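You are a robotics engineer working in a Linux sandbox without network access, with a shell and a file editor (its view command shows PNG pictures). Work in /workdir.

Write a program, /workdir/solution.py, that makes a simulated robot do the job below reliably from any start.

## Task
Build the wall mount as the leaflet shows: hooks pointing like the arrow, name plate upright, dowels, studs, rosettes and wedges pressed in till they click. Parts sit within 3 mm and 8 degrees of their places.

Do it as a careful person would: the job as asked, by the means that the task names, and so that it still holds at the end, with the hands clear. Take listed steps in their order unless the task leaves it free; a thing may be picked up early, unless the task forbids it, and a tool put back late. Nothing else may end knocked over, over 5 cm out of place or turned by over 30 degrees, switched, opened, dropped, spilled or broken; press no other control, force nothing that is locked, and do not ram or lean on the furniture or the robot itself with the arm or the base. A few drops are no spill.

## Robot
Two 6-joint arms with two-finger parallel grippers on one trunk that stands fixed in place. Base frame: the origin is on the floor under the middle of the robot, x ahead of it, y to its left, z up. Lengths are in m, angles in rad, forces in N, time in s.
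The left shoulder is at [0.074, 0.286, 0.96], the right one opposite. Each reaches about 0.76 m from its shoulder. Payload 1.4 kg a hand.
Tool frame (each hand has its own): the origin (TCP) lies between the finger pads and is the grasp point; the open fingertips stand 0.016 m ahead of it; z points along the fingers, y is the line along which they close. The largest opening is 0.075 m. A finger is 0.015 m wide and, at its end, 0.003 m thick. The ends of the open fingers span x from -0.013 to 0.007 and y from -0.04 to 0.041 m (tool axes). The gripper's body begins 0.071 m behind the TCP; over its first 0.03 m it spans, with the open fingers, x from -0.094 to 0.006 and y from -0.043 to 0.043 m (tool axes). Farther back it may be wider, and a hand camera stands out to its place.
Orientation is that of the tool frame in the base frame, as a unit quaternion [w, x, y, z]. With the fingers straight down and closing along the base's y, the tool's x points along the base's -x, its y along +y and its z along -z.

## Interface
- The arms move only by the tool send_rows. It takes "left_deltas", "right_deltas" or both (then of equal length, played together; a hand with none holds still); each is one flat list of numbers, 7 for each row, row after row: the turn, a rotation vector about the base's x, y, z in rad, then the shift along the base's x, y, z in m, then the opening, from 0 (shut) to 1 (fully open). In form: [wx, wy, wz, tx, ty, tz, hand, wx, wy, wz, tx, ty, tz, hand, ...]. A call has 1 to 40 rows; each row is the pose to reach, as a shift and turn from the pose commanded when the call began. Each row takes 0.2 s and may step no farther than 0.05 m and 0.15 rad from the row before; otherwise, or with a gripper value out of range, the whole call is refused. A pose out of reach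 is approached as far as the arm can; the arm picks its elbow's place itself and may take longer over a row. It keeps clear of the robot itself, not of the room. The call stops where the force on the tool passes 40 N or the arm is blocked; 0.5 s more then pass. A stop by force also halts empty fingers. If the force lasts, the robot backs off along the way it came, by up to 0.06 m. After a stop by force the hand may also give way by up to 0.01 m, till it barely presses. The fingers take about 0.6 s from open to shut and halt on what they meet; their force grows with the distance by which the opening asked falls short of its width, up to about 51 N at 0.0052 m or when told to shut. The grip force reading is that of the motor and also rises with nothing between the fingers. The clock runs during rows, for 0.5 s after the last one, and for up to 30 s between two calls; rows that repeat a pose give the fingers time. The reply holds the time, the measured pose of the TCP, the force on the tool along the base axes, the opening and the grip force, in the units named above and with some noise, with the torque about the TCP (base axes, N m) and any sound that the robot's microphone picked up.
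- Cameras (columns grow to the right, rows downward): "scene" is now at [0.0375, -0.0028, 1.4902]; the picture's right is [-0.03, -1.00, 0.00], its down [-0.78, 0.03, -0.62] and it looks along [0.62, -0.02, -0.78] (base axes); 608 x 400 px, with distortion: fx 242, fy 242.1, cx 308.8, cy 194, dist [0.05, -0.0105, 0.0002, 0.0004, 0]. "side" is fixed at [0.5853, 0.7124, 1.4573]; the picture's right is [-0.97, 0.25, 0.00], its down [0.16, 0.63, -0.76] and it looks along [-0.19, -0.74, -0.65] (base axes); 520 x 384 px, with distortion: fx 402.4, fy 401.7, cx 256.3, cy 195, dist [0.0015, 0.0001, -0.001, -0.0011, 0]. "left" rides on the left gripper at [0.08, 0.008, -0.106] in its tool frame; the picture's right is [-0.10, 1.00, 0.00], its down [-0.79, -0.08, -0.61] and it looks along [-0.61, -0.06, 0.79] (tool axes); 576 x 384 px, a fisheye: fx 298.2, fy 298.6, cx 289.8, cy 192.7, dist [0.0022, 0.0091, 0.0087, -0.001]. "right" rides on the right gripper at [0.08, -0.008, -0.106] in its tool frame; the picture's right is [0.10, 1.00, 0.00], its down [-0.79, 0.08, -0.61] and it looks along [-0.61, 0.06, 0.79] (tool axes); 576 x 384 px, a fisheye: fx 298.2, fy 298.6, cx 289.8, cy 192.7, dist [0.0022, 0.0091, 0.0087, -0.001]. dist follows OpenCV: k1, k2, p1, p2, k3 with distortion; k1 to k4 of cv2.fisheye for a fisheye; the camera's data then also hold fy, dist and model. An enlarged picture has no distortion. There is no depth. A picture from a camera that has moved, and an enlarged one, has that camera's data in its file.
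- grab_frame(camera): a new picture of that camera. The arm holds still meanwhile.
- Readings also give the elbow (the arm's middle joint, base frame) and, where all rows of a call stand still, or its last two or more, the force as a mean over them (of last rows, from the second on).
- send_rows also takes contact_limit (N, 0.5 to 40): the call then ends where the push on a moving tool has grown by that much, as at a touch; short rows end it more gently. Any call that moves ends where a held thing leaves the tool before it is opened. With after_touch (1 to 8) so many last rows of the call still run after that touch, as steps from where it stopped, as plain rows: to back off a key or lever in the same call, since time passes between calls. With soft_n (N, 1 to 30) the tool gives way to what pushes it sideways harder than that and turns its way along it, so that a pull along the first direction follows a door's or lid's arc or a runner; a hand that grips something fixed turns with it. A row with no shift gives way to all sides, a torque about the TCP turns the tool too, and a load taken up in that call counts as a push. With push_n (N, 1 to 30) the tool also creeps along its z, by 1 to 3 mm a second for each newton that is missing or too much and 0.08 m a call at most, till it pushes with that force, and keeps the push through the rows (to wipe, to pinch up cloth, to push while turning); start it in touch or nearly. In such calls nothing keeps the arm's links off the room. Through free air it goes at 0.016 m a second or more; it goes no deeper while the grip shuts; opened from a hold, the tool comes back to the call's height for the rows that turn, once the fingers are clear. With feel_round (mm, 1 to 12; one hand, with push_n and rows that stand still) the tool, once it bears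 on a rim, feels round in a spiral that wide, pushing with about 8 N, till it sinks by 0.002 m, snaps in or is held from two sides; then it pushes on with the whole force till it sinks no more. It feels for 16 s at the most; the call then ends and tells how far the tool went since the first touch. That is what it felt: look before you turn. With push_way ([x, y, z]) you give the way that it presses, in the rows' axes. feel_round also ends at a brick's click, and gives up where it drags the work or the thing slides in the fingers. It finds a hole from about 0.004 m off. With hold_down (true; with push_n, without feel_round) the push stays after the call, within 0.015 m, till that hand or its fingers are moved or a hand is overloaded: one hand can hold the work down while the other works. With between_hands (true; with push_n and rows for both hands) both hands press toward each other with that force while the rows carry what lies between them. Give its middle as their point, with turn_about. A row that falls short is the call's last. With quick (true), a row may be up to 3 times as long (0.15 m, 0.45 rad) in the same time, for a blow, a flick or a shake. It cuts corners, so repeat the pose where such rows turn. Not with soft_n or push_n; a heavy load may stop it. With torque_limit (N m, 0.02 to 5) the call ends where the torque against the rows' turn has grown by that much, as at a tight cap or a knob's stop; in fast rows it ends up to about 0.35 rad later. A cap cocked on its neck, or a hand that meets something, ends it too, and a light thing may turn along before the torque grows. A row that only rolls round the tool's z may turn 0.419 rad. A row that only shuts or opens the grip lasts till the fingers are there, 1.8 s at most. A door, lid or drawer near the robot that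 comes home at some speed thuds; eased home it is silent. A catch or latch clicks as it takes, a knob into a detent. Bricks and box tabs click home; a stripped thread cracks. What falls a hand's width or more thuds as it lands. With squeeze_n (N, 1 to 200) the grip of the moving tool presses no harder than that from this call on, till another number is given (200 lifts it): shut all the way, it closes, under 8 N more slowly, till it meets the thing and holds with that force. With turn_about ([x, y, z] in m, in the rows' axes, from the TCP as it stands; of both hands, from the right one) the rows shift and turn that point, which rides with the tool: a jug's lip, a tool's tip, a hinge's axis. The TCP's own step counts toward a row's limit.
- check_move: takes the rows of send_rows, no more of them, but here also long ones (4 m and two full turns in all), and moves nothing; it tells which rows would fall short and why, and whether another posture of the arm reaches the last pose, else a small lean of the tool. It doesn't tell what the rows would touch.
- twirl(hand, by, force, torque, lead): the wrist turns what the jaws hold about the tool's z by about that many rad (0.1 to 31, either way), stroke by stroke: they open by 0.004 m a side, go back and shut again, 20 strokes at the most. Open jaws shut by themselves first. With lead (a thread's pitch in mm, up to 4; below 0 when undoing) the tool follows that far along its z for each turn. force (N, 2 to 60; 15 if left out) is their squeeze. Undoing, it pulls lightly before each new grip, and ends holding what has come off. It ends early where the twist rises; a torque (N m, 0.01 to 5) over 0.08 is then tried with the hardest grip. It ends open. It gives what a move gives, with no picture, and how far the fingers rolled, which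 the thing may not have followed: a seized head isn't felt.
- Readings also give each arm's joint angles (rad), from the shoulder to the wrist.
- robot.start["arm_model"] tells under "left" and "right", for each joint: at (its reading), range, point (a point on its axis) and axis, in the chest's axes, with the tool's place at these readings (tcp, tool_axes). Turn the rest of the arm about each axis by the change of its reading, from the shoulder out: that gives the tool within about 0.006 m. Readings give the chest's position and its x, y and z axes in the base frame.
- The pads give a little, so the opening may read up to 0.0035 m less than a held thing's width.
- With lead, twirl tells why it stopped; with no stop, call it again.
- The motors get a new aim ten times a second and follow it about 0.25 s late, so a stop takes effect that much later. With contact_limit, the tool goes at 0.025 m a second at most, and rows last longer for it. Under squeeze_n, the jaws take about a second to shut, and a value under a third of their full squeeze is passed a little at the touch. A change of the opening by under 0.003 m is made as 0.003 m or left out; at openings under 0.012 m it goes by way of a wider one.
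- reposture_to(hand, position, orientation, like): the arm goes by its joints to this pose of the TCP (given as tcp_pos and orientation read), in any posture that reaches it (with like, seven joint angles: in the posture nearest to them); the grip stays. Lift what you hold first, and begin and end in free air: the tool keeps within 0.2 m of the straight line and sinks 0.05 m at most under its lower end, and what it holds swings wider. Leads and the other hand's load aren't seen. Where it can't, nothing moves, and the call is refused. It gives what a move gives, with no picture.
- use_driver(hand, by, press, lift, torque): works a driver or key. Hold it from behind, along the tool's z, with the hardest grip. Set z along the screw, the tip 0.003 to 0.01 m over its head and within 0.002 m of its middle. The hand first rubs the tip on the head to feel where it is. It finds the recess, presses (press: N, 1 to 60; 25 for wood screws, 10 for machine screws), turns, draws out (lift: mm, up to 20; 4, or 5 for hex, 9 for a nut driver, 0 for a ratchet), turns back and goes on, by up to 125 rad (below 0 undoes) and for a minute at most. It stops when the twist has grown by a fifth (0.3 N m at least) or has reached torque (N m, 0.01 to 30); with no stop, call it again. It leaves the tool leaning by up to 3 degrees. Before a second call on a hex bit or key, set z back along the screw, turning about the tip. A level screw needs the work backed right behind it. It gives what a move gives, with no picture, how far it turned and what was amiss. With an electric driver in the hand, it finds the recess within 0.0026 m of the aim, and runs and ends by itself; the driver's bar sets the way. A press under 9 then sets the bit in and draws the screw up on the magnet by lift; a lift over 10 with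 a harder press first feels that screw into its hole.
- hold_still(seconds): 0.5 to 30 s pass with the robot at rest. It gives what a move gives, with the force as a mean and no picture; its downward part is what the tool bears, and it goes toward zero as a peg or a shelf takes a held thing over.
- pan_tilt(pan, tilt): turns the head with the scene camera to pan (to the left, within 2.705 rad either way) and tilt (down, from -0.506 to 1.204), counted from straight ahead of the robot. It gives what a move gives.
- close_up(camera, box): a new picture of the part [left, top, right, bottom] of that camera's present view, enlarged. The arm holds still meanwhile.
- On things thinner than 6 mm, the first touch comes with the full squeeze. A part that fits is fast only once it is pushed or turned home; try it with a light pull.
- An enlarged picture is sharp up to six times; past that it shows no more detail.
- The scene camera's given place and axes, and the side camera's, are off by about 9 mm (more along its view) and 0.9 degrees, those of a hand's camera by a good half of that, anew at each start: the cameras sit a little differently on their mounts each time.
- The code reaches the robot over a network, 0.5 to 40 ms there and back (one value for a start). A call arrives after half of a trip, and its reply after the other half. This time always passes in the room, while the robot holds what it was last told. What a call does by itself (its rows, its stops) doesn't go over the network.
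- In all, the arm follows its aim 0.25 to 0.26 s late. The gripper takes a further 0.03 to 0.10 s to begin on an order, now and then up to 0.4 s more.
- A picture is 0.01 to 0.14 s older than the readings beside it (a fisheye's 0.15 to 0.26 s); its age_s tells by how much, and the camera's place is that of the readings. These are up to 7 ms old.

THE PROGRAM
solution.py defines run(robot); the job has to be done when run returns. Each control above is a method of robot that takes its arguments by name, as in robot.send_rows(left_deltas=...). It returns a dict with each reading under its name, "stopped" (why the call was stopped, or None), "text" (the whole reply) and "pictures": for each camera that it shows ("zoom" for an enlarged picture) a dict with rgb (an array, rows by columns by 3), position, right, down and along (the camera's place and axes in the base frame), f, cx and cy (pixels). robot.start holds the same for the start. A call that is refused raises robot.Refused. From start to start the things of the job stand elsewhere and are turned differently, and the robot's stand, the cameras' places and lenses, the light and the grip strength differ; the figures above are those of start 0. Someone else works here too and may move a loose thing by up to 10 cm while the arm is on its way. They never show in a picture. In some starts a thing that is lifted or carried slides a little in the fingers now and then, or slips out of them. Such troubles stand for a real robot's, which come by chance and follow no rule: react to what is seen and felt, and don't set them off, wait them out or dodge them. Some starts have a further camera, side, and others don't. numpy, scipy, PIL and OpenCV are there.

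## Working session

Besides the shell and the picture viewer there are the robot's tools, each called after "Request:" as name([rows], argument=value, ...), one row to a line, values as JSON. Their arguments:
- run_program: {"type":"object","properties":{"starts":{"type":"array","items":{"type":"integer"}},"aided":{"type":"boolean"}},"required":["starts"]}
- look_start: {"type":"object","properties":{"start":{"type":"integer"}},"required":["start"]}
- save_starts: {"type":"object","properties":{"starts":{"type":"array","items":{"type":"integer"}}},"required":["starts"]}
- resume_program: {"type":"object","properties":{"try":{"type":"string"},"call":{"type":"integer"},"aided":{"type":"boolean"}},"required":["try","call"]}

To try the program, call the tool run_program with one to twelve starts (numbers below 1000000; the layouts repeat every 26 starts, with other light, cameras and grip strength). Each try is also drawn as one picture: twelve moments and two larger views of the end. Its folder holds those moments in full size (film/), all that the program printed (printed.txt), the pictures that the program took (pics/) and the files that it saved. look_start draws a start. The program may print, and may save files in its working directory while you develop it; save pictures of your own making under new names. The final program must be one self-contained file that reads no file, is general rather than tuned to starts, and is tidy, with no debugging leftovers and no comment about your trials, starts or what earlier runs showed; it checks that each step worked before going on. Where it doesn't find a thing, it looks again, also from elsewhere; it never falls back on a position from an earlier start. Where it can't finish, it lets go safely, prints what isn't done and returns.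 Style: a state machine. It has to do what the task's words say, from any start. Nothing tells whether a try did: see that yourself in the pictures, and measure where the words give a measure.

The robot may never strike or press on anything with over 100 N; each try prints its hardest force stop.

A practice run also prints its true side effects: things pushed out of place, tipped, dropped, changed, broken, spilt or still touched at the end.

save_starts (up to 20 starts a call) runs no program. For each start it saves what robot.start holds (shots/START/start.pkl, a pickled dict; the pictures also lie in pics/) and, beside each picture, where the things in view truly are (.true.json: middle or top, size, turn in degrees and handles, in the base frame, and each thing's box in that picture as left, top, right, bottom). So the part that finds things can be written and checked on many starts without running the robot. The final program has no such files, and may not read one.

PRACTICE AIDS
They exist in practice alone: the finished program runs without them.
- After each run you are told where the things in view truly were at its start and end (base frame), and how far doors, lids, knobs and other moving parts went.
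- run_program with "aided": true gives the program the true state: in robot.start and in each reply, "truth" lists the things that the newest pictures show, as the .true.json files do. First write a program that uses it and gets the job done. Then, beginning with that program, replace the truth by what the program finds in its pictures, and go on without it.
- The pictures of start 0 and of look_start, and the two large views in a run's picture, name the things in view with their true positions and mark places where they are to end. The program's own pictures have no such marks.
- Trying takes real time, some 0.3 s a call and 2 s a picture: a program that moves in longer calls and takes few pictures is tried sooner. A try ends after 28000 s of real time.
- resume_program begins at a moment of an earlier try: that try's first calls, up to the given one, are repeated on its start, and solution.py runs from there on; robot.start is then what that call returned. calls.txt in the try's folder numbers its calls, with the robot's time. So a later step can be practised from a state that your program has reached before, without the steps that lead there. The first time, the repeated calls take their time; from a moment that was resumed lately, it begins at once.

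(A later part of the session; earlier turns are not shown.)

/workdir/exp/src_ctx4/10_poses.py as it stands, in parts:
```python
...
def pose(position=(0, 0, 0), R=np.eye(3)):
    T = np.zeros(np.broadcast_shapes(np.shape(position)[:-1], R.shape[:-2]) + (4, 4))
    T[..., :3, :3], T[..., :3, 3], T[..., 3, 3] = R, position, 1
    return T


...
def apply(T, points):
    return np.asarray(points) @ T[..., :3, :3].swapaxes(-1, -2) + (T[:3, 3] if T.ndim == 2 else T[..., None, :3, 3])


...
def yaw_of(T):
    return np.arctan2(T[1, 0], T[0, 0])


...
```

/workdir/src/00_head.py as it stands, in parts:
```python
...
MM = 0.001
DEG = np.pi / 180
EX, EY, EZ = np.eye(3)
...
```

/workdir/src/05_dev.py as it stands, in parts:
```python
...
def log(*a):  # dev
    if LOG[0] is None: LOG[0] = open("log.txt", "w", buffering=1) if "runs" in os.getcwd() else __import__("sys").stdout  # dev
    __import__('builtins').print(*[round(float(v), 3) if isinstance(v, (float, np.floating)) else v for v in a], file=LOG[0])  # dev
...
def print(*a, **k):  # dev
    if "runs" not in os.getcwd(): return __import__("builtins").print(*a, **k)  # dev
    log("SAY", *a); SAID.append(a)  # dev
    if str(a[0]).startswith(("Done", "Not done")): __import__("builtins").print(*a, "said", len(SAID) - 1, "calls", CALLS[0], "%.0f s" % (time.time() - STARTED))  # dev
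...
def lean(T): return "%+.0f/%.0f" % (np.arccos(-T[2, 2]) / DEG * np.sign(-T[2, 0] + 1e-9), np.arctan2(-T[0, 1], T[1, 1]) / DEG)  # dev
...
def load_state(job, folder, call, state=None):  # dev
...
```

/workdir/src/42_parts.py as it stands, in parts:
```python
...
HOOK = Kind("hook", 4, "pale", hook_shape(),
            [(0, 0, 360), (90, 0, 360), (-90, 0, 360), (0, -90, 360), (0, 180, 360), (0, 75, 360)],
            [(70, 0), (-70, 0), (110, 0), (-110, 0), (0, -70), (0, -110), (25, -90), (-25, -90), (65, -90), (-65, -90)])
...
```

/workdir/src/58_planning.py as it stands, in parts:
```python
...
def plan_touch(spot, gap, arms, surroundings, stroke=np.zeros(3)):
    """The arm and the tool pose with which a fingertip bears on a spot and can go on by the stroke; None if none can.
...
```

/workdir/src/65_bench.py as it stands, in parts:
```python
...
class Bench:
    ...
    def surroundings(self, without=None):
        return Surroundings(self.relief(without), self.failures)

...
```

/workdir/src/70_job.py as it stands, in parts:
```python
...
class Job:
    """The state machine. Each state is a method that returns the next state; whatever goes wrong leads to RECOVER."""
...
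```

View /workdir/runs/016_start27/film.png

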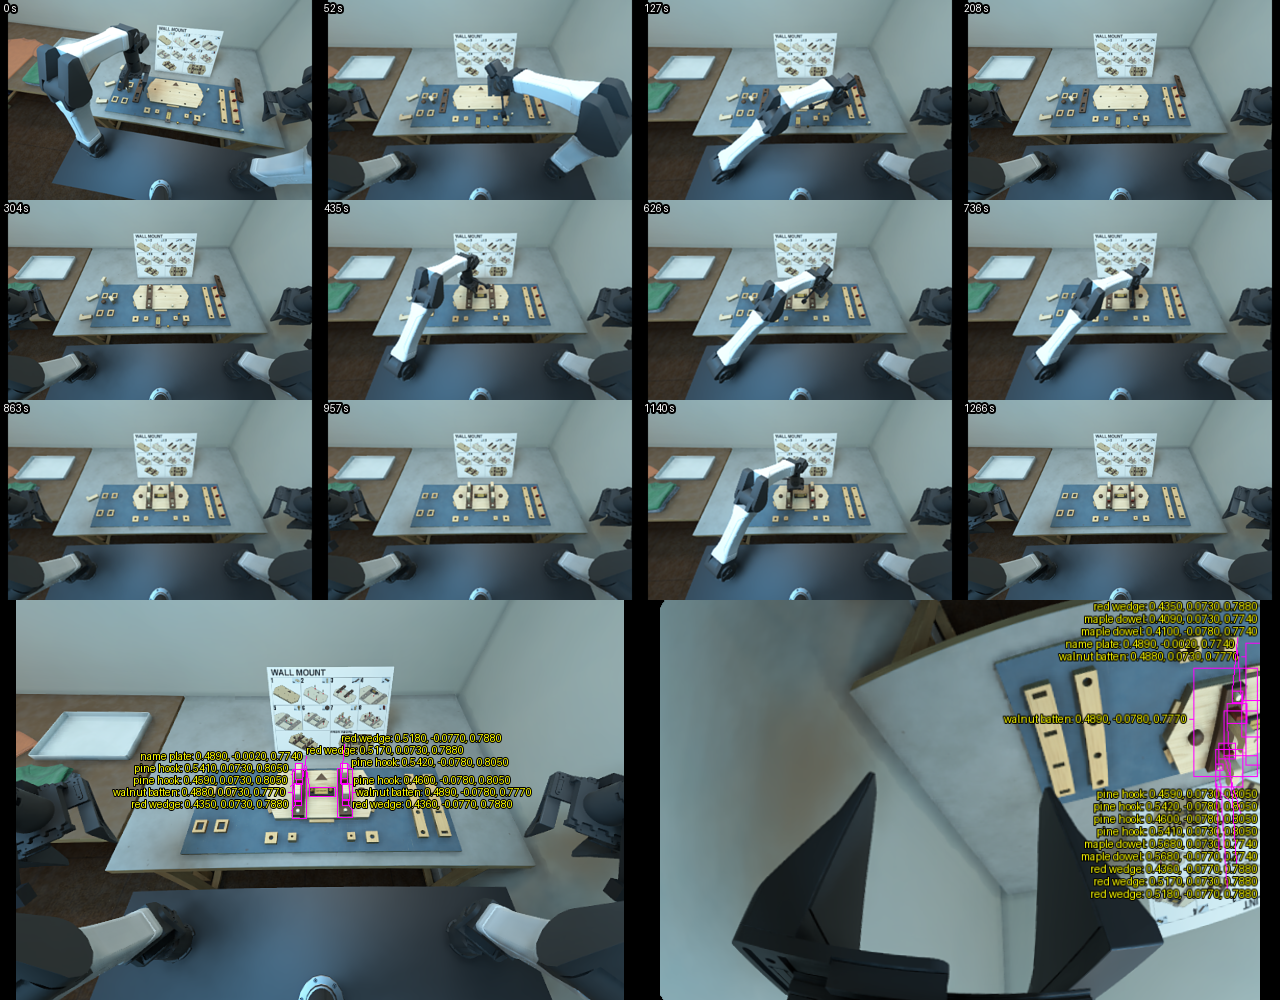

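```bash
cd /workdir; A=1 W=175 ./lg 016_start28 'NR>=1' > /tmp/l.txt; n=$(grep -n "cannot be pressed" /tmp/l.txt | cut -d: -f1); sed -n "$((n-112)),$((n-60))p" /tmp/l.txt | grep -v "^==.*PLAN"; echo ...; sed -n "$((n-18)),${n}p" /tmp/l.txt
```

```text
== SURVEY wedge 1667 s, cpu 158, 447 MB
  #885 t1200 right 22  at [-330.5 -469.3  289.4] F [-0.2, -0.6, 1.0] gap 27.0/0
tray at [0.2 -0.1 0.0 | 0.0 -0.0 -0.0] 0.737
route wedge 3.898 [(0, [28.0, 75.0, 25.0], 1.0)]
route wedge 7.658 [(1, [28.0, -75.0, 25.0], 1.0)]
plan left 3.898 width 18.0 ('+35/-0', 7.0, array([-106.9, -186.5,    4.6])) ('+35/-0', 4.5, array([28.5, 75. , 25. ])) grip [-12.218   0.     41.805]
== APPROACH wedge 1676 s, cpu 160, 447 MB
  #891 t1209 left 32  at [-125.2 -184.9  107.4] F [-0.8, 2.6, -0.3] gap 32.1/0
refit wedge [-1.8 0.7 -0.5 | -0.6 -2.4 -0.3] 0.696 at [-108.6 -185.8    4.1]
  #894 t1212 left 7 {'contact_limit': 20} at [-131.5 -186.1   61.1] F [0.7, 0.0, -0.2] gap 32.1/0
refit wedge [0.8 -0.1 -0.8 | 0.1 0.3 -0.4] 0.403 at [-107.8 -185.8    3.3]
== GRASP wedge 1690 s, cpu 161, 447 MB
  #897 t1215 left 9 {'contact_limit': 15} at [-124.4 -186.6   50.4] F [-1.4, 1.9, 1.2] gap 32.1/0
miss [-2.8 -0.8 1.7 | 0.2 -0.0 0.0]
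  #899 t1218 left 10 {'contact_limit': 15} at [-121.6 -187.    49.1] F [-0.5, 0.4, -0.2] gap 32.1/0
miss [-0.1 -1.2 0.8 | -0.0 -0.1 0.0]
  #901 t1221 left 10 {'contact_limit': 15} at [-121.9 -184.8   47.4] F [-1.8, 1.7, -0.8] gap 32.1/0
miss [-0.3 0.7 -0.9 | 0.0 -0.1 0.0]
  #903 t1222 left 2  at [-121.5 -185.3   47.2] F [0.2, -0.2, 1.7] gap 16.5/53
  slid? [0.2 -0.1 -0.9 | -0.2 0.3 0.5] 0.457 [1.6 -0.3 -2.8 | -0.5 2.5 0.1] 0.893
held [0.4 -0.3 3.2 | 0.4 2.5 -0.4] 0.893 0.984 at [-105.8 -186.     0.8] axis [0.6 0.6]
== CARRY wedge 1705 s, cpu 162, 447 MB
  #906 t1228 left 22  at [  7.   76.  118.2] F [1.0, -1.3, -0.2] gap 16.5/53
== ALIGN wedge 1713 s, cpu 162, 447 MB
held [-0.1 -0.0 0.2 | -0.1 -0.2 -0.1] 0.865 0.986 at [24.5 76.  75.6] axis [-0.6 -0. ]
release at [28.5 75.  25. ] +37/-0 True
== CARRY wedge 1715 s, cpu 162, 447 MB
  #909 t1231 left 11  at [  7.   74.6 122. ] F [0.0, -0.7, 0.5] gap 16.5/53
== ALIGN wedge 1719 s, cpu 162, 447 MB
held [0.0 0.0 -0.2 | 0.0 0.1 0.0] 0.918 0.984 at [24.2 74.8 79.6] axis [-0.5 -0.1]
guide hook [-0.1 -0.2 -1.5 | -0.2 1.7 -0.3] 28 0.588
miss [-4.0 0.4 43.6 | 0.1 -0.5 -0.5]
  #912 t1235 left 14 {'contact_limit': 12} at [11.1 73.9 78.9] F [-0.6, 0.8, 0.2] gap 16.5/53
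held hidden 0.0 at [27.3 73.7 36. ]
miss [-0.9 -0.7 -0.0 | 0.3 0.2 -0.4]
  #914 t1238 left 11 {'contact_limit': 12} at [10.9 74.5 78.9] F [0.0, 0.1, 0.7] gap 16.5/53
held hidden 0.0 at [26.8 74.3 36.1]
miss [-1.3 -0.1 0.1 | 0.3 0.3 0.1]
  #916 t1241 left 11 {'contact_limit': 12} at [11.9 75.1 78.5] F [0.5, -0.2, 1.1] gap 16.5/53
held hidden 0.0 at [27.7 74.5 35.5]
miss [-0.5 0.1 -0.5 | -0.1 0.4 0.3]
== ENTER wedge 1743 s, cpu 163, 447 MB
  #918 t1243 left 10 {'contact_limit': 12} at [11.6 76.1 67.2] F [0.2, -0.1, 0.5] gap 16.5/52
held hidden 0.0 at [27.3 75.2 24. ]
== PUSH wedge 1750 s, cpu 163, 447 MB
  #920 t1246 left 7 {'contact_limit': 16} at [12.3 75.3 66.7] F [-1.9, 0.6, 0.2] gap 16.5/53
held hidden 0.0 at [28.6 75.2 23.7]
== RELEASE wedge 1758 s, cpu 163, 447 MB
  #922 t1248 left 6  at [ 1.7 74.8 78.7] F [0.8, -0.7, -0.5] gap 31.5/0
== CHECK wedge 1760 s, cpu 163, 447 MB
refit wedge [-0.0 -0.4 -0.1 | -1.1 0.0 -0.1] 0.617 at [28.6 74.9 23.6]
placed wedge [0.1 -0.1 4.6 | -1.3 -0.2 -0.3] home False
...
miss [0.0 -0.8 0.1 | 0.2 -0.1 0.3]
== ENTER wedge 1855 s, cpu 170, 458 MB
  #959 t1306 right 11 {'contact_limit': 12} at [ 16.9 -77.7  64.9] F [-0.4, 0.0, 0.2] gap 16.8/53
held hidden 0.131 at [ 28.8 -77.2  24.1]
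== PUSH wedge 1865 s, cpu 170, 458 MB
  #961 t1308 right 7 {'contact_limit': 16} at [ 17.1 -76.5  62.3] F [0.1, 1.0, 0.7] gap 16.8/53
held hidden 0.0 at [ 28.4 -75.7  20.9]
== RELEASE wedge 1874 s, cpu 171, 458 MB
  #963 t1310 right 6  at [  5.5 -78.2  73.1] F [0.6, 0.9, -0.6] gap 21.9/0
== CHECK wedge 1879 s, cpu 171, 458 MB
== EXAMINE wedge 1880 s, cpu 171, 458 MB
examine right +30/30 [  7.358 -87.984 111.333]
  #965 t1313 right 12  at [  7.7 -86.8 113.2] F [-2.1, -1.1, -0.1] gap 74.7/0
== CHECK wedge 1885 s, cpu 171, 458 MB
refit wedge [-0.1 0.3 0.2 | -0.2 -0.7 0.1] 0.857 at [ 28.3 -75.4  21. ]
placed wedge [-0.2 -0.4 2.0 | -0.1 0.0 -0.2] home False
== PLAN wedge 1887 s, cpu 171, 458 MB
== PRESS wedge 1887 s, cpu 171, 458 MB
SAY The wedge cannot be pressed home.
```

```bash
cd /workdir; cat >> lib.py <<'F'

def job_at(run,state,nth=-1):
    """The job as it was on the nth entry into a state."""
    calls=[];c=0
    for l in open(f'/workdir/runs/{run}/log.txt'):
        if l.startswith('  #'): c=int(l.split()[0][1:])
        if l.startswith('== '+state): calls.append(c)
    job=Job(SimpleNamespace(start={}));load_state(job,f'/workdir/runs/{run}',calls[nth],state);return job
F
cat > /tmp/t.py <<'F'
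from lib import *
for run in ('016_start28','016_start26','016_start27'):
    j=job_at(run,'PRESS');p=j.part
    print(run,p.pose[:3,3]/MM,[(q.pose[:3,3]/MM).round(1).tolist()+[round(yaw_of(q.pose)/DEG,1)] for q in j.bench.parts if q.kind is HOOK])
    sur=j.bench.surroundings(p);spot=apply(p.pose,EZ*.036);spot[2]=.055
    for gap in (8*MM,0):
        r=plan_touch(spot,gap,j.rig.arms,sur);print(gap,r and (r[0].hand,lean(r[1]),r[1][:3,2],r[1][:3,3]/MM))
F
./py /tmp/t.py; grep "^press\|^route wedge" runs/016_start{26,27,28,34,71}/log.txt | grep -v "\-5[34]" | cut -c1-150 | grep "press\|28"
```

```text
016_start28 [ 28.2507 -75.3901  21.0331] [[43.1, -76.0, 19.9, np.float64(0.1)], [44.3, 75.1, 17.5, np.float64(-0.1)], [-36.0, 74.5, 19.9, np.float64(-0.5)], [-38.1, -73.8, 19.3, np.float64(-1.2)]]
0.008 None
0 None
016_start26 [ 28.3331 -77.2229  25.6085] [[44.0, -75.6, 19.4, np.float64(0.3)], [44.8, 76.1, 18.7, np.float64(0.3)], [-37.2, 74.8, 19.3, np.float64(0.0)], [-37.9, -76.0, 19.8, np.float64(0.2)]]
0.008 None
0 None
016_start27 [27.8909 74.9837 21.8128] [[44.0, 75.9, 19.6, np.float64(0.0)], [45.9, -76.7, 18.9, np.float64(-0.1)], [-38.9, 75.3, 19.9, np.float64(-0.7)], [-39.1, -75.9, 19.1, np.float64(-0.1)]]
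0.008 ('left', '+10/-90', array([ 0.1736,  0.    , -0.9848]), array([20.2561, 73.8187, 69.8682]))
0 None
runs/016_start26/log.txt:press right +10/-60 [-0.427 29.376 55.006]
runs/016_start26/log.txt:route wedge 3.425 [(1, [28.0, 75.0, 19.0], 1.0)]
runs/016_start26/log.txt:route wedge 3.425 [(1, [28.0, 75.0, 19.0], 1.0)]
runs/016_start26/log.txt:route wedge 3.423 [(1, [28.0, 75.0, 19.0], 1.0)]
runs/016_start26/log.txt:route wedge 3.426 [(1, [28.0, 75.0, 19.0], 1.0)]
runs/016_start26/log.txt:route wedge 3.465 [(1, [28.0, 75.0, 19.0], 1.0)]
runs/016_start26/log.txt:route wedge 3.46 [(1, [28.0, 75.0, 19.0], 1.0)]
runs/016_start26/log.txt:route wedge 3.465 [(1, [28.0, 75.0, 19.0], 1.0)]
runs/016_start26/log.txt:route wedge 3.459 [(1, [28.0, 75.0, 19.0], 1.0)]
runs/016_start26/log.txt:route wedge 5.034 [(1, [28.0, -75.0, 28.0], 1.0)]
runs/016_start26/log.txt:route wedge 5.034 [(1, [28.0, -75.0, 28.0], 1.0)]
runs/016_start27/log.txt:route wedge 3.634 [(1, [28.0, -75.0, 22.0], 1.0)]
runs/016_start27/log.txt:route wedge 3.634 [(1, [28.0, -75.0, 22.0], 1.0)]
runs/016_start27/log.txt:route wedge 3.633 [(1, [28.0, -75.0, 22.0], 1.0)]
runs/016_start27/log.txt:route wedge 3.629 [(1, [28.0, -75.0, 22.0], 1.0)]
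runs/016_start27/log.txt:route wedge 3.625 [(1, [28.0, -75.0, 22.0], 1.0)]
runs/016_start27/log.txt:press right +10/90 [ 21.3   -74.181  69.862]
runs/016_start27/log.txt:route wedge 6.213 [(1, [28.0, 75.0, 19.0], 1.0)]
runs/016_start27/log.txt:route wedge 5.031 [(1, [28.0, 75.0, 28.0], 1.0)]
runs/016_start27/log.txt:route wedge 6.213 [(1, [28.0, 75.0, 19.0], 1.0)]
runs/016_start27/log.txt:route wedge 5.031 [(1, [28.0, 75.0, 28.0], 1.0)]
runs/016_start27/log.txt:press left +10/-90 [20.256 73.819 69.867]
runs/016_start28/log.txt:route wedge 7.658 [(1, [28.0, -75.0, 25.0], 1.0)]
runs/016_start28/log.txt:route wedge 7.658 [(1, [28.0, -75.0, 25.0], 1.0)]
runs/016_start28/log.txt:route wedge 5.796 [(1, [-146.0, 0.0, 0.0], 1.0), (0, [28.0, 75.0, 25.0], 1.0)]
runs/016_start28/log.txt:route wedge 5.837 [(1, [-146.0, 0.0, 0.0], 1.0), (0, [28.0, 75.0, 25.0], 1.0)]
runs/016_start28/log.txt:route wedge 3.898 [(0, [28.0, 75.0, 25.0], 1.0)]
runs/016_start28/log.txt:route wedge 7.658 [(1, [28.0, -75.0, 25.0], 1.0)]
runs/016_start28/log.txt:press left +10/-90 [20.587 74.684 69.859]
runs/016_start28/log.txt:route wedge 7.658 [(1, [28.0, -75.0, 25.0], 1.0)]
runs/016_start28/log.txt:route wedge 7.658 [(1, [28.0, -75.0, 25.0], 1.0)]
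runs/016_start34/log.txt:route wedge 7.709 [(1, [28.0, -75.0, 28.0], 1.0)]
runs/016_start34/log.txt:route wedge 7.708 [(1, [28.0, -75.0, 28.0], 1.0)]
runs/016_start34/log.txt:route wedge 7.713 [(1, [28.0, -75.0, 28.0], 1.0)]
runs/016_start34/log.txt:route wedge 7.712 [(1, [28.0, -75.0, 28.0], 1.0)]
runs/016_start34/log.txt:route wedge 6.038 [(1, [-106.0, -188.0, 0.0], 1.0), (0, [28.0, -75.0, 25.0], 1.0)]
runs/016_start34/log.txt:route wedge 6.147 [(1, [-146.0, 0.0, 0.0], 1.0), (0, [28.0, -75.0, 25.0], 1.0)]
runs/016_start34/log.txt:route wedge 4.099 [(0, [28.0, -75.0, 25.0], 1.0)]
runs/016_start34/log.txt:route wedge 7.711 [(1, [28.0, -75.0, 28.0], 1.0)]
runs/016_start34/log.txt:route wedge 4.099 [(0, [28.0, -75.0, 25.0], 1.0)]
runs/016_start34/log.txt:route wedge 6.147 [(1, [-146.0, 0.0, 0.0], 1.0), (0, [28.0, -75.0, 25.0], 1.0)]
runs/016_start34/log.txt:press left +20/90 [ 19.767 -74.649  68.379]
runs/016_start34/log.txt:route wedge 10.015 [(1, [-146.0, 0.0, 0.0], 1.0), (0, [28.0, 75.0, 28.0], 1.0)]
runs/016_start34/log.txt:route wedge 10.016 [(1, [-146.0, 0.0, 0.0], 1.0), (0, [28.0, 75.0, 28.0], 1.0)]
runs/016_start34/log.txt:route wedge 7.969 [(0, [28.0, 75.0, 28.0], 1.0)]
runs/016_start34/log.txt:route wedge 7.969 [(0, [28.0, 75.0, 28.0], 1.0)]
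runs/016_start71/log.txt:press left +7/30 [-36.399  77.716 105.272]
runs/016_start71/log.txt:route wedge 3.897 [(1, [28.0, -75.0, 25.0], 1.0)]
runs/016_start71/log.txt:route wedge 3.896 [(1, [28.0, -75.0, 25.0], 1.0)]
runs/016_start71/log.txt:press right +14/88 [ 21.125 -73.228  70.626]
runs/016_start71/log.txt:press right +14/88 [ 20.569 -75.293  70.619]
```

```bash
cd /workdir; W=160 ./lg 016_start34 'NR>=300 && NR<=460' | grep -v "^==\|^tray at\|^route" | cut -c1-150 | grep -v "^  #" | head -120
```

```text
plan left 1.946 width 14.0 ('+20/-120', 7.0, array([-186. , -110.1,    0. ])) ('+20/-15', 7.0, array([ 0., 31.,  9.])) grip [-0.986  0.    37.943]
refit stud [-0.3 -0.5 -0.2 | -0.2 0.1 0.0] 0.755 at [-186.2 -110.6   -0.2]
refit stud [0.1 0.2 0.2 | 0.3 -0.3 -0.0] 0.814 at [-186.1 -110.5   -0. ]
miss [0.6 2.0 -1.1 | 0.3 0.2 0.1]
miss [1.0 0.3 1.6 | 0.1 0.0 0.1]
miss [-1.1 0.8 -0.0 | -0.1 0.2 0.2]
  slid? [1.4 -0.4 0.1 | -1.6 -3.1 0.9] 0.682 [1.5 -0.3 0.2 | -1.6 -3.1 1.0] 0.691
held [0.2 1.4 -0.2 | -3.6 0.1 0.3] 0.682 0.986 at [-186.2 -110.5    0.2] axis [-3.1  1.6]
held [0.0 -0.2 -0.1 | 0.6 -0.1 -0.1] 0.734 0.987 at [-2.  30.1 39.8] axis [-0.   0.3]
guide plate [1.1 -0.2 -2.1 | -0.1 0.1 -0.0] 215 0.506
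miss [-2.5 -0.9 8.8 | -0.3 -0.0 -0.2]
held [0.1 -0.0 -0.1 | 0.1 -0.0 -0.0] 0.792 0.987 at [-1.5 29.2 28.5] axis [ 0.3 -0.1]
guide plate [1.3 -0.4 -2.1 | -0.1 0.1 0.1] 206 0.541
miss [-2.0 -1.6 -2.5 | 0.1 0.3 0.2]
held [0.0 -0.1 0.0 | 0.2 -0.0 -0.0] 0.776 0.987 at [ 0.8 30.  33.7] axis [-0.2  0.2]
miss [0.3 -0.9 2.7 | -0.2 -0.2 0.2]
held [-0.0 -0.0 0.0 | 0.1 -0.0 -0.0] 0.779 0.987 at [ 2.2 31.4 30.4] axis [-0.2  0.2]
miss [1.7 0.6 -0.6 | -0.2 -0.2 -0.2]
held [0.0 -0.0 -0.1 | 0.1 -0.1 -0.0] 0.78 0.987 at [-0.1 30.7 31.2] axis [ 0.1 -0. ]
miss [-0.6 -0.1 0.2 | 0.0 0.1 -0.0]
held [-0.0 0.0 0.1 | -0.0 0.1 0.0] 0.806 0.812 at [-0.3 31.1 12.3] axis [ 0.3 -0.1]
placed stud clicked
plan right 2.167 width 14.0 ('+40/75', 7.0, array([-179.1, -352.1,    0. ])) ('+40/30', 7.0, array([  0., -31.,   9.])) grip [-5.354  0.    36.825]
refit stud [-0.5 -0.4 0.6 | -0.1 0.2 0.0] 0.786 at [-179.6 -352.5    0.6]
refit stud [0.1 -0.4 0.0 | -0.1 -0.0 -0.0] 0.769 at [-179.5 -353.     0.6]
miss [-0.1 2.4 0.0 | 0.4 -0.1 -0.4]
miss [0.7 0.2 -0.3 | 0.1 0.1 0.2]
held [-0.5 0.5 0.5 | -1.0 -0.8 0.2] 0.845 0.987 at [-179.3 -352.5    0.5] axis [ 0.9 -0.6]
held [-0.0 -0.0 0.1 | 0.1 0.2 -0.0] 0.824 0.987 at [ -3.1 -32.1  39. ] axis [0.4 0.4]
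guide plate [2.5 2.1 -2.1 | -0.1 0.1 0.2] 196 0.503
miss [-4.1 -1.9 8.0 | -0.4 0.4 0.0]
held [0.0 -0.0 -0.0 | 0.1 0.1 -0.0] 0.815 0.987 at [ -0.2 -30.3  30.4] axis [-0.1  0.2]
guide plate [2.8 2.3 -2.1 | -0.1 0.1 0.5] 189 0.487
miss [-1.5 -0.3 -0.6 | -0.2 -0.1 -0.3]
held [-0.0 -0.0 -0.0 | 0.0 -0.1 -0.0] 0.83 0.987 at [  0.2 -30.   30.5] axis [0.2 0.2]
miss [-1.0 0.1 -0.5 | -0.2 0.2 -0.3]
held [0.0 -0.0 -0.0 | 0.1 0.0 -0.0] 0.841 0.987 at [  1.2 -29.6  32.7] axis [-0.1 -0. ]
miss [-0.1 0.5 1.7 | 0.0 -0.1 -0.0]
held [0.1 -0.0 -0.1 | 0.1 0.3 -0.0] 0.838 0.758 at [  3.  -30.2  19.2] axis [-0.3 -0. ]
BLOCKED
held [-0.1 -0.0 0.1 | 0.0 -0.1 -0.0] 0.849 0.987 at [  1.1 -31.5  34. ] axis [-0.   0.2]
guide plate [4.4 2.6 -2.1 | -0.1 0.1 2.0] 193 0.464
miss [-1.9 -2.1 3.0 | -0.2 -0.0 -0.9]
held [0.0 -0.0 -0.0 | 0.1 0.0 -0.0] 0.848 0.987 at [  3.2 -29.6  32.6] axis [-0.  -0.2]
guide plate [4.4 2.6 -2.1 | -0.1 0.1 2.5] 191 0.48
miss [0.0 -0.1 1.6 | 0.2 -0.0 -0.3]
held [0.1 -0.0 -0.1 | 0.1 0.4 -0.0] 0.838 0.758 at [  4.6 -29.7  19.2] axis [-0.2 -0.1]
BLOCKED
held [-0.1 -0.0 0.0 | 0.1 -0.1 -0.0] 0.837 0.987 at [  2.9 -31.2  33.2] axis [-0.   0.1]
guide plate [5.1 2.6 -2.1 | -0.1 0.1 3.5] 193 0.482
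miss [1.0 -0.8 2.2 | -0.1 -0.0 -0.8]
held [-0.0 -0.0 0.1 | 0.1 -0.0 -0.0] 0.821 0.987 at [  1.1 -31.1  30.8] axis [-0.   0.2]
guide plate [5.2 2.8 -2.1 | -0.1 0.1 3.8] 186 0.465
miss [-0.9 -0.6 -0.2 | -0.2 -0.0 -0.1]
held [0.1 -0.0 -0.1 | 0.1 0.1 -0.0] 0.841 0.987 at [  2.7 -30.   30.8] axis [-0.1  0.3]
miss [0.6 0.4 -0.2 | -0.3 -0.1 -0.1]
held [0.1 -0.0 -0.1 | 0.1 0.2 -0.0] 0.833 0.758 at [  4.5 -29.9  19.2] axis [-0.4  0.3]
BLOCKED
held [-0.1 -0.0 0.1 | 0.1 -0.0 -0.0] 0.843 0.987 at [  3.9 -30.4  34.4] axis [-0.1  0.6]
guide plate [4.8 2.7 -2.1 | -0.1 0.1 4.1] 193 0.49
miss [-0.6 -1.5 3.4 | -0.6 -0.1 -0.4]
held [0.0 -0.1 -0.1 | 0.0 -0.1 -0.0] 0.84 0.987 at [  3.3 -28.2  30.4] axis [0.  0.1]
guide plate [4.9 2.8 -2.1 | -0.1 0.1 4.4] 186 0.488
miss [-1.3 0.6 -0.6 | -0.1 0.0 -0.1]
held [0.1 0.0 -0.1 | -0.0 0.2 0.0] 0.82 0.987 at [  4.2 -28.6  30.3] axis [0.2 0.1]
miss [-0.4 0.1 -0.7 | -0.1 0.2 -0.1]
held [0.0 -0.0 0.0 | -0.0 0.3 0.0] 0.782 0.987 at [ 12.2 -23.8  28.4] axis [-1.7 -1. ]
BLOCKED
held [-0.1 -0.0 0.1 | 0.0 -0.1 -0.0] 0.843 0.987 at [  9.8 -25.7  31.2] axis [-1.1 -0.6]
guide plate [6.2 2.8 -2.1 | -0.1 0.1 5.3] 191 0.449
miss [7.9 5.3 0.2 | 0.6 -1.1 -0.4]
held [0.0 -0.0 -0.0 | 0.0 -0.0 -0.0] 0.792 0.987 at [  0.5 -30.8  31.1] axis [ 0.1 -0.1]
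guide plate [6.1 3.0 -2.1 | -0.1 0.1 5.5] 183 0.476
miss [-1.5 0.1 0.1 | 0.1 0.1 0.3]
held [0.0 0.0 -0.0 | -0.0 0.0 0.0] 0.761 0.987 at [  1.4 -31.2  30. ] axis [0.3 0.1]
miss [-0.6 -0.3 -1.0 | -0.1 0.3 0.3]
held [0.1 -0.0 -0.1 | 0.0 0.3 -0.0] 0.828 0.761 at [  4.6 -30.   19.2] axis [-0.2 -0.2]
BLOCKED
SAY enter: the stud does not go in
release at [-158.   90.    2.] +41/30 False
held [-0.1 0.1 -0.0 | -0.1 -0.3 0.0] 0.722 0.987 at [-158.3   88.8   30. ] axis [-0.2 -0.2]
miss [-0.3 -1.2 8.3 | 0.2 -0.2 0.5]
held [-0.0 -0.0 0.1 | 0.1 0.1 -0.0] 0.746 0.987 at [-157.    90.2   24. ] axis [-0.1 -0. ]
miss [1.0 0.2 2.2 | 0.0 -0.1 0.0]
held [0.1 0.0 -0.0 | -0.0 0.2 0.0] 0.768 0.965 at [-156.3   90.6    0.8] axis [ 0.1 -0. ]
held [0.0 0.0 -0.0 | -0.0 0.0 0.0] 0.773 0.965 at [-156.9   89.7    1.2] axis [-0.1 -0. ]
refit stud [0.6 -0.4 -0.1 | -0.1 0.0 -0.0] 0.805 at [-156.3   89.3    1.1]
examine left -20/105 [ -7.251  52.923 119.684]
label 0.068 0.0
refit plate [-2.0 -2.5 0.2 | 0.4 -0.4 -0.3] 0.145 at [ 4.1  0.4 17.1]
SAY The plate is not where it was taken to be.
confirm stud [-156.284   89.283   16.061] None False
confirm hook [-145.55   212.964   35.041] None False
confirm rosette [-74.765 298.232  13.053] None False
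confirm rosette [-195.022 -233.09    13.052] None False
confirm hook [-41.194 359.087  35.039] None False
confirm hook [ 71.731 388.477  35.046] None False
confirm wedge [  -4.913 -378.083   18.   ] None False
confirm wedge [ -74.891 -378.121   18.   ] None False
confirm wedge [  65.072 -378.054   18.   ] None False
confirm hook [-189.098  381.602   35.026] None False
confirm wedge [-145.086 -378.093   18.   ] None False
label 0.055
label 0.052
label 0.061
label 0.115
label 0.115
label 0.136
label 0.0
found plate 0.959 [-10.3  -0.9  36.8] [ 1.    0.07 -0.01] 113.881
examine left -10/105 [-19.109  31.816 142.491]
refit plate [0.7 1.8 0.1 | 0.3 -0.1 -1.3] 0.281 at [-14.1   0.6  36.9]
SAY The plate is not where it was taken to be.
confirm stud [-156.284   89.283   16.061] None False
confirm hook [-145.55   212.964   35.041] None False
confirm rosette [-195.022 -233.09    13.052] None False
confirm rosette [-74.765 298.232  13.053] None False
```

```bash
cd /workdir; for s in 26 27 28 34 71; do echo "-- $s"; W=120 ./lg 016_start$s '/^== /{s=$2" "$3} s~/plate/ && /^refit|^held|^placed|^plan|^SAY/{print s,$0}' | head -$([ $s = 34 ] && echo 10 || echo 22) | awk '{$2="";print}' | cut -c1-125; done
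```

```text
-- 26
APPROACH  refit plate [0.1 0.2 -0.4 | 0.2 -0.4 -0.1] 0.56 at [-164. 13.1 -0.2]
APPROACH  refit plate [0.4 0.4 -0.9 | 0.2 0.1 -0.1] 0.573 at [-163.6 13.5 -1.1]
GRASP  held [0.2 0.3 0.1 | -0.0 -0.5 -0.1] 0.57 0.988 at [-164. 13.9 -1.4] axis [-0.6 -0.4]
ALIGN  held [0.5 -0.1 -0.9 | -0.3 0.9 -0.4] 0.685 0.988 at [-2.2 -1.7 33.9] axis [-0.5 -0.4]
ALIGN  held [-0.0 -0.0 -0.0 | 0.2 0.1 0.2] 0.772 0.987 at [-2.7 1.6 19.1] axis [0.1 0.2]
ALIGN  held [0.1 0.0 -0.0 | 0.0 0.1 0.0] 0.707 0.988 at [ 1.5 0.9 24.9] axis [-0.2 0.1]
ALIGN  held [-0.0 -0.0 0.0 | 0.1 -0.0 0.0] 0.704 0.988 at [-0.8 -0. 21.4] axis [0.4 0.2]
PUSH  held [-0.0 -0.0 0.0 | -0.1 -0.0 0.0] 0.702 0.988 at [ 1.7 0.6 20. ] axis [-0.2 -0.3]
CHECK  refit plate [-0.9 0.1 -1.0 | -0.3 0.6 -0.1] 0.782 at [ 0.8 0.7 19. ]
CHECK  placed plate [0.8 0.7 -0.0 | -0.0 0.4 -0.2] home True
-- 27
APPROACH  refit plate [0.4 -0.2 -0.6 | -0.2 0.2 0.1] 0.728 at [-169.6 17.1 -0.5]
APPROACH  refit plate [-0.1 -0.1 0.5 | 0.1 0.1 -0.1] 0.697 at [-169.8 17. -0. ]
GRASP  held [-0.4 0.0 -0.1 | 0.3 -0.2 -0.1] 0.622 0.989 at [-169.4 17.3 -0.1] axis [0.1 0.2]
ALIGN  held [-0.3 0.1 0.4 | -0.2 -0.1 0.0] 0.786 0.989 at [-0.7 -0.6 34.5] axis [-0.3 0.1]
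ALIGN  held [-0.0 -0.0 -0.0 | 0.1 -0.0 0.0] 0.758 0.989 at [ 0.6 -0.8 22. ] axis [-0.4 0.1]
ALIGN  held [0.0 0.0 -0.0 | -0.0 0.0 0.0] 0.766 0.989 at [-0.4 -0.7 21.9] axis [0.1 0.3]
PUSH  held [-0.0 -0.0 0.0 | -0.0 -0.1 0.0] 0.779 0.989 at [ 0.9 1.2 20.4] axis [-0.2 -0.4]
CHECK  refit plate [0.0 -0.0 -2.1 | -0.2 0.2 0.1] 0.856 at [ 0.9 1.2 18.4]
CHECK  SAY The plate is off its place.
APPROACH  refit plate [0.1 -0.9 0.0 | -0.2 0.0 0.0] 0.829 at [ 1. 0.3 18.4]
CHECK  refit plate [0.0 0.0 0.1 | -0.1 -0.0 0.0] 0.834 at [ 1.1 0.3 18.5]
CHECK  placed plate [1.1 0.3 -0.5 | -0.1 -0.0 0.2] home True
-- 28
APPROACH  refit plate [0.4 -0.6 -0.5 | 0.4 0.1 0.1] 0.657 at [-197.7 258.4 -0.3]
APPROACH  refit plate [-0.2 0.2 0.2 | -0.1 -0.0 0.1] 0.694 at [-197.9 258.6 -0.1]
GRASP  held [-0.3 0.1 0.2 | -1.0 -0.6 0.4] 0.667 0.795 at [-197.1 258.3 -0.2] axis [-1.1 0.1]
ALIGN  held [-0.2 -0.1 0.2 | -0.2 -0.1 0.1] 0.598 0.989 at [-3.2 2.5 34.3] axis [-0.3 0. ]
ALIGN  held [-0.0 0.0 -0.0 | 0.0 -0.2 -0.1] 0.777 0.903 at [-2.4 1.7 19.7] axis [ 0.5 -0. ]
ALIGN  held [0.0 0.0 -0.0 | 0.0 0.0 -0.0] 0.746 0.989 at [ 1.8 -0.7 24.2] axis [-0.2 -0.1]
ALIGN  held [-0.0 -0.0 0.0 | 0.0 -0.0 -0.0] 0.75 0.989 at [-0.2 -1.5 23.2] axis [-0.2 -0. ]
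ALIGN  held [0.0 0.0 0.0 | -0.1 0.0 0.0] 0.775 0.912 at [-2.4 0.7 19.7] axis [ 0.3 -0.3]
ALIGN  held [-0.0 -0.1 0.1 | 0.1 0.0 -0.0] 0.744 0.989 at [ 1.6 -0.1 23.3] axis [-0. 0.2]
ALIGN  held [0.0 0.0 -0.0 | -0.0 0.0 0.0] 0.773 0.968 at [-2.1 0.7 19.5] axis [0.3 0.1]
PUSH  held [-0.0 0.0 -0.0 | -0.0 -0.1 -0.0] 0.781 0.988 at [ 1.9 0. 19.1] axis [-0.1 -0. ]
CHECK  refit plate [0.0 -0.2 -0.8 | -0.4 0.1 0.1] 0.839 at [ 1.9 -0.1 18.3]
CHECK  SAY The plate is off its place.
APPROACH  refit plate [-0.1 1.0 -0.0 | 0.3 -0.0 -0.1] 0.663 at [ 1.8 0.9 18.3]
APPROACH  refit plate [0.1 -0.1 0.1 | -0.0 -0.1 -0.0] 0.705 at [ 1.9 0.8 18.4]
GRASP  held [0.3 0.1 -0.8 | -0.8 0.7 -0.5] 0.63 0.988 at [ 1.4 0.2 19. ] axis [0.6 0.7]
ALIGN  held [0.1 0.2 0.1 | -1.2 1.0 -0.4] 0.681 0.988 at [-1.3 1.5 31. ] axis [1.7 0.6]
ALIGN  held [0.0 -0.0 -0.1 | 0.3 -0.5 0.1] 0.657 0.988 at [-2.3 -1.6 20.7] axis [ 0.4 -0.6]
ALIGN  held [0.0 0.0 0.0 | -0.2 0.2 -0.0] 0.688 0.988 at [-1.1 -0.1 20.8] axis [ 0.3 -0.4]
ALIGN  held [-0.0 0.0 -0.0 | 0.0 -0.1 -0.0] 0.673 0.988 at [ 0.7 0.6 22.5] axis [-0.3 -0.1]
PUSH  held [0.0 -0.0 -0.1 | 0.1 -0.2 0.0] 0.663 0.988 at [-0.2 -0.4 19.9] axis [0.1 0.6]
CHECK  refit plate [0.2 0.0 -0.9 | 0.2 0.0 0.0] 0.708 at [-0. -0.4 18.9]
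-- 34
APPROACH  refit plate [0.1 0.1 -0.4 | 0.6 0.5 -0.1] 0.685 at [-167. 32.1 -0.3]
APPROACH  refit plate [0.1 -0.2 0.0 | -0.8 -0.1 -0.1] 0.563 at [-166.8 31.9 -0.2]
GRASP  held [-0.9 -0.2 0.5 | 0.7 -0.5 -0.0] 0.588 0.988 at [-166. 32. -0.4] axis [-0.1 1.1]
ALIGN  held [0.1 0.2 -0.0 | -0.8 0.1 -0.2] 0.688 0.988 at [-25.6 246.3 15.3] axis [0.6 0.4]
ALIGN  held [-0.1 -0.0 0.1 | -0.0 -0.0 -0.0] 0.648 0.988 at [-25.9 244.7 2.1] axis [0.3 0. ]
ALIGN  held [0.0 0.0 -0.0 | -0.0 0.0 0.0] 0.675 0.988 at [-23.8 244.2 3.4] axis [0.3 0.1]
PUSH  held [-0.0 -0.0 0.0 | 0.0 0.0 0.0] 0.689 0.987 at [-24.3 244.2 -0.4] axis [-0.2 0. ]
CHECK  refit plate [-0.0 -0.1 -0.1 | -0.1 0.2 -0.0] 0.721 at [-24.3 244.1 -0.5]
APPROACH  refit plate [1.0 -1.5 -0.2 | -0.0 -0.2 0.0] 0.756 at [-23.2 242.6 -0.7]
APPROACH  refit plate [-0.7 0.7 0.8 | 0.1 0.2 -0.0] 0.669 at [-23.9 243.4 0.1]
-- 71
APPROACH  refit plate [-0.4 0.3 -0.3 | -0.0 0.0 -0.1] 0.799 at [-196.3 -11.6 -0.3]
APPROACH  refit plate [0.5 0.1 0.2 | -0.1 0.0 0.1] 0.764 at [-195.8 -11.5 -0.2]
GRASP  held [-0.3 0.1 0.2 | -0.0 -0.2 0.2] 0.71 0.988 at [-196.3 -11. -0. ] axis [ 0.2 -0.1]
ALIGN  held [-0.3 0.0 0.5 | 0.2 -0.1 0.1] 0.658 0.989 at [ 0.2 -5. 33.2] axis [-0.1 0. ]
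ALIGN  held [0.0 0.0 -0.0 | -0.2 -0.0 0.0] 0.733 0.904 at [-1.5 -0.2 19.5] axis [0.4 0.2]
ALIGN  held [0.0 -0.0 -0.0 | 0.0 -0.0 0.0] 0.697 0.989 at [ 0. 0.6 23.7] axis [-0. -0.]
PUSH  held [-0.0 0.0 0.0 | -0.0 -0.0 -0.0] 0.718 0.913 at [ 1.3 1.3 20. ] axis [-0.3 -0.3]
CHECK  refit plate [0.2 0.1 -1.6 | -0.1 0.4 0.0] 0.842 at [ 1.5 1.4 18.4]
CHECK  SAY The plate is off its place.
APPROACH  refit plate [0.2 -0.2 -0.0 | -0.2 -0.7 0.2] 0.585 at [ 1.7 1.2 18.4]
APPROACH  refit plate [-0.0 -0.4 0.5 | -0.0 0.3 -0.1] 0.706 at [ 1.7 0.8 19. ]
GRASP  held [0.0 -0.0 -0.0 | -0.7 0.7 -0.5] 0.623 0.988 at [ 1.1 0.6 19.2] axis [0.2 0.6]
ALIGN  held [0.0 0.0 0.2 | -0.6 1.0 -0.1] 0.657 0.988 at [ 0.1 1.3 33.4] axis [0.9 1.2]
ALIGN  held [0.0 0.0 -0.2 | 0.0 -0.8 -0.1] 0.665 0.987 at [-1.2 -1.3 20.5] axis [ 0.3 -0.9]
ALIGN  held [-0.0 -0.0 0.0 | -0.1 0.3 0.0] 0.659 0.987 at [-0.4 -0.6 22.5] axis [-0.1 0. ]
PUSH  held [0.0 0.0 -0.1 | 0.0 -0.3 -0.0] 0.666 0.987 at [ 0.1 -0.1 19.6] axis [0.2 0.3]
CHECK  refit plate [0.1 0.0 -0.6 | 0.1 -0.3 0.1] 0.708 at [ 0.1 -0.1 19. ]
CHECK  placed plate [0.1 -0.1 0.0 | -0.2 -0.1 0.1] home True
CHECK  refit plate [0.1 -0.4 -0.3 | 0.4 0.7 0.1] 0.756 at [ 0.7 -0.5 18.7]
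CHECK  placed plate [0.7 -0.5 -0.3 | 0.2 0.7 0.6] home True
PLAN  plan right 2.148 width 14.0 ('-5/150', 7.0, array([-157.1, 90.9, 1.4])) ('-5/-90', 7.0, array([ 0., -31
```

```bash
cd /workdir; awk '/^== ALIGN plate/{c++} c==1' runs/016_start28/log.txt | grep -v "grab_frame\|close_up\|^held" | head -32 | cut -c1-130; awk '/^== ALIGN stud/{c++} c==1' runs/016_start34/log.txt | grep -v "grab_frame\|close_up\|^held\|guide" | head -22 | cut -c1-130
```

```text
== ALIGN plate 610 s, cpu 65, 442 MB
look left False 333 0.798 [-0.7 1.2 0.2 | 0.1 -0.0 0.2]
  slid? [-0.1 -0.3 -0.2 | -0.1 -0.2 -0.0] 0.598 [-0.1 -0.3 -0.2 | -0.1 -0.2 -0.0] 0.597
miss [-3.2 2.5 12.3 | -0.0 -0.3 0.1]
  #310 t452 left 11 {'contact_limit': 12} at [-0.1  9.1 40.8] F [1.8, -0.7, 0.6] gap 30.9/53
     lag [1.1 -0.8 2.2 | -0.1 -0.5 -0.1]
look left False 284 0.838 [-1.2 0.7 -0.3 | 0.1 -0.0 0.2]
miss [-2.4 1.7 -2.3 | 0.0 0.5 0.3]
  #313 t455 left 12 {'contact_limit': 12} at [ 3.4  6.  45.2] F [0.9, 0.1, 1.1] gap 30.9/53
     lag [-0.5 0.9 -0.4 | -0.1 -0.2 0.1]
look left False 291 0.798 [0.4 0.8 0.1 | -0.0 -0.0 0.1]
miss [1.8 -0.7 2.2 | 0.1 -0.2 -0.1]
  #316 t458 left 11 {'contact_limit': 12} at [ 1.5  6.7 43.7] F [-1.7, 1.4, -0.1] gap 30.9/53
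     lag [-0.2 0.8 -0.8 | -0.1 0.1 0.0]
look left False 284 0.802 [-0.1 -1.3 0.5 | 0.0 -0.0 -0.1]
miss [-0.2 -1.5 1.2 | 0.0 -0.2 -0.1]
  #319 t461 left 11 {'contact_limit': 12} at [-0.4  8.6 41.1] F [1.8, -1.3, -0.4] gap 30.9/53
     lag [1.7 0.4 0.8 | -0.4 -0.2 -0.0]
look left False 282 0.823 [-0.3 0.2 -0.9 | 0.0 0.2 -0.0]
miss [-2.4 0.7 -2.3 | 0.3 0.3 0.0]
  #322 t465 left 12 {'contact_limit': 12} at [ 3.4  8.  44.1] F [0.6, 0.1, -0.1] gap 30.9/53
     lag [-0.3 0.6 -0.3 | -0.2 -0.0 -0.1]
look left False 286 0.805 [0.0 0.1 0.6 | -0.1 -0.0 -0.0]
miss [1.6 -0.1 1.3 | -0.2 -0.0 0.1]
  #325 t468 left 11 {'contact_limit': 12} at [-0.4  8.6 41. ] F [1.7, -1.0, -0.3] gap 30.9/53
     lag [2.0 0.1 1.8 | -0.1 -0.4 -0.2]
look left False 280 0.836 [0.1 0.2 -0.6 | 0.0 -0.0 0.0]
miss [-2.1 0.7 -2.5 | -0.1 0.3 0.2]
== ENTER plate 643 s, cpu 68, 442 MB
== PUSH plate 643 s, cpu 68, 442 MB
  #328 t470 left 8 {'contact_limit': 16} at [ 3.4  8.  40.3] F [2.6, -2.1, -0.1] gap 30.9/53
     lag [0.2 0.1 2.0 | -0.2 -0.3 0.1]
== ALIGN stud 641 s, cpu 76, 435 MB
look left False 441 0.828 [-0.6 0.4 1.1 | 0.1 -0.3 -0.0]
miss [-2.5 -0.9 8.8 | -0.3 -0.0 -0.2]
  #326 t492 left 11 {'contact_limit': 12} at [-1.1 30.7 65. ] F [1.5, -1.0, 0.7] gap 12.5/60
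     lag [1.3 0.8 2.6 | -0.2 -0.3 -0.4]
look left False 432 0.817 [-0.3 -1.1 0.1 | -0.1 -0.0 -0.1]
miss [-2.0 -1.6 -2.5 | 0.1 0.3 0.2]
  #329 t495 left 12 {'contact_limit': 12} at [ 0.8 32.2 69.7] F [0.3, 0.0, -0.3] gap 12.5/60
     lag [0.8 0.9 0.0 | -0.2 -0.1 -0.5]
look left False 425 0.828 [0.0 -0.5 0.7 | -0.0 -0.2 0.0]
miss [0.3 -0.9 2.7 | -0.2 -0.2 0.2]
  #332 t498 left 11 {'contact_limit': 12} at [ 1.8 32.4 66.6] F [-3.0, 0.7, 0.5] gap 12.5/60
     lag [-0.5 1.3 0.9 | -0.0 0.2 -0.3]
look left False 424 0.824 [0.4 1.1 -0.0 | 0.1 0.1 0.0]
miss [1.7 0.6 -0.6 | -0.2 -0.2 -0.2]
  #335 t501 left 11 {'contact_limit': 12} at [-0.4 30.9 67.6] F [-0.4, -0.7, -1.2] gap 12.5/60
     lag [0.2 2.1 0.5 | -0.2 -0.0 -0.2]
look left False 429 0.819 [0.1 0.7 -0.1 | -0.0 -0.0 0.1]
miss [-0.6 -0.1 0.2 | 0.0 0.1 -0.0]
== ENTER stud 667 s, cpu 78, 435 MB
  #338 t505 left 15 {'contact_limit': 12} at [-0.5 32.1 49. ] F [0.1, 0.1, 0.1] gap 12.5/60
     lag [0.2 0.9 -0.1 | -0.3 0.0 -0.3]
```

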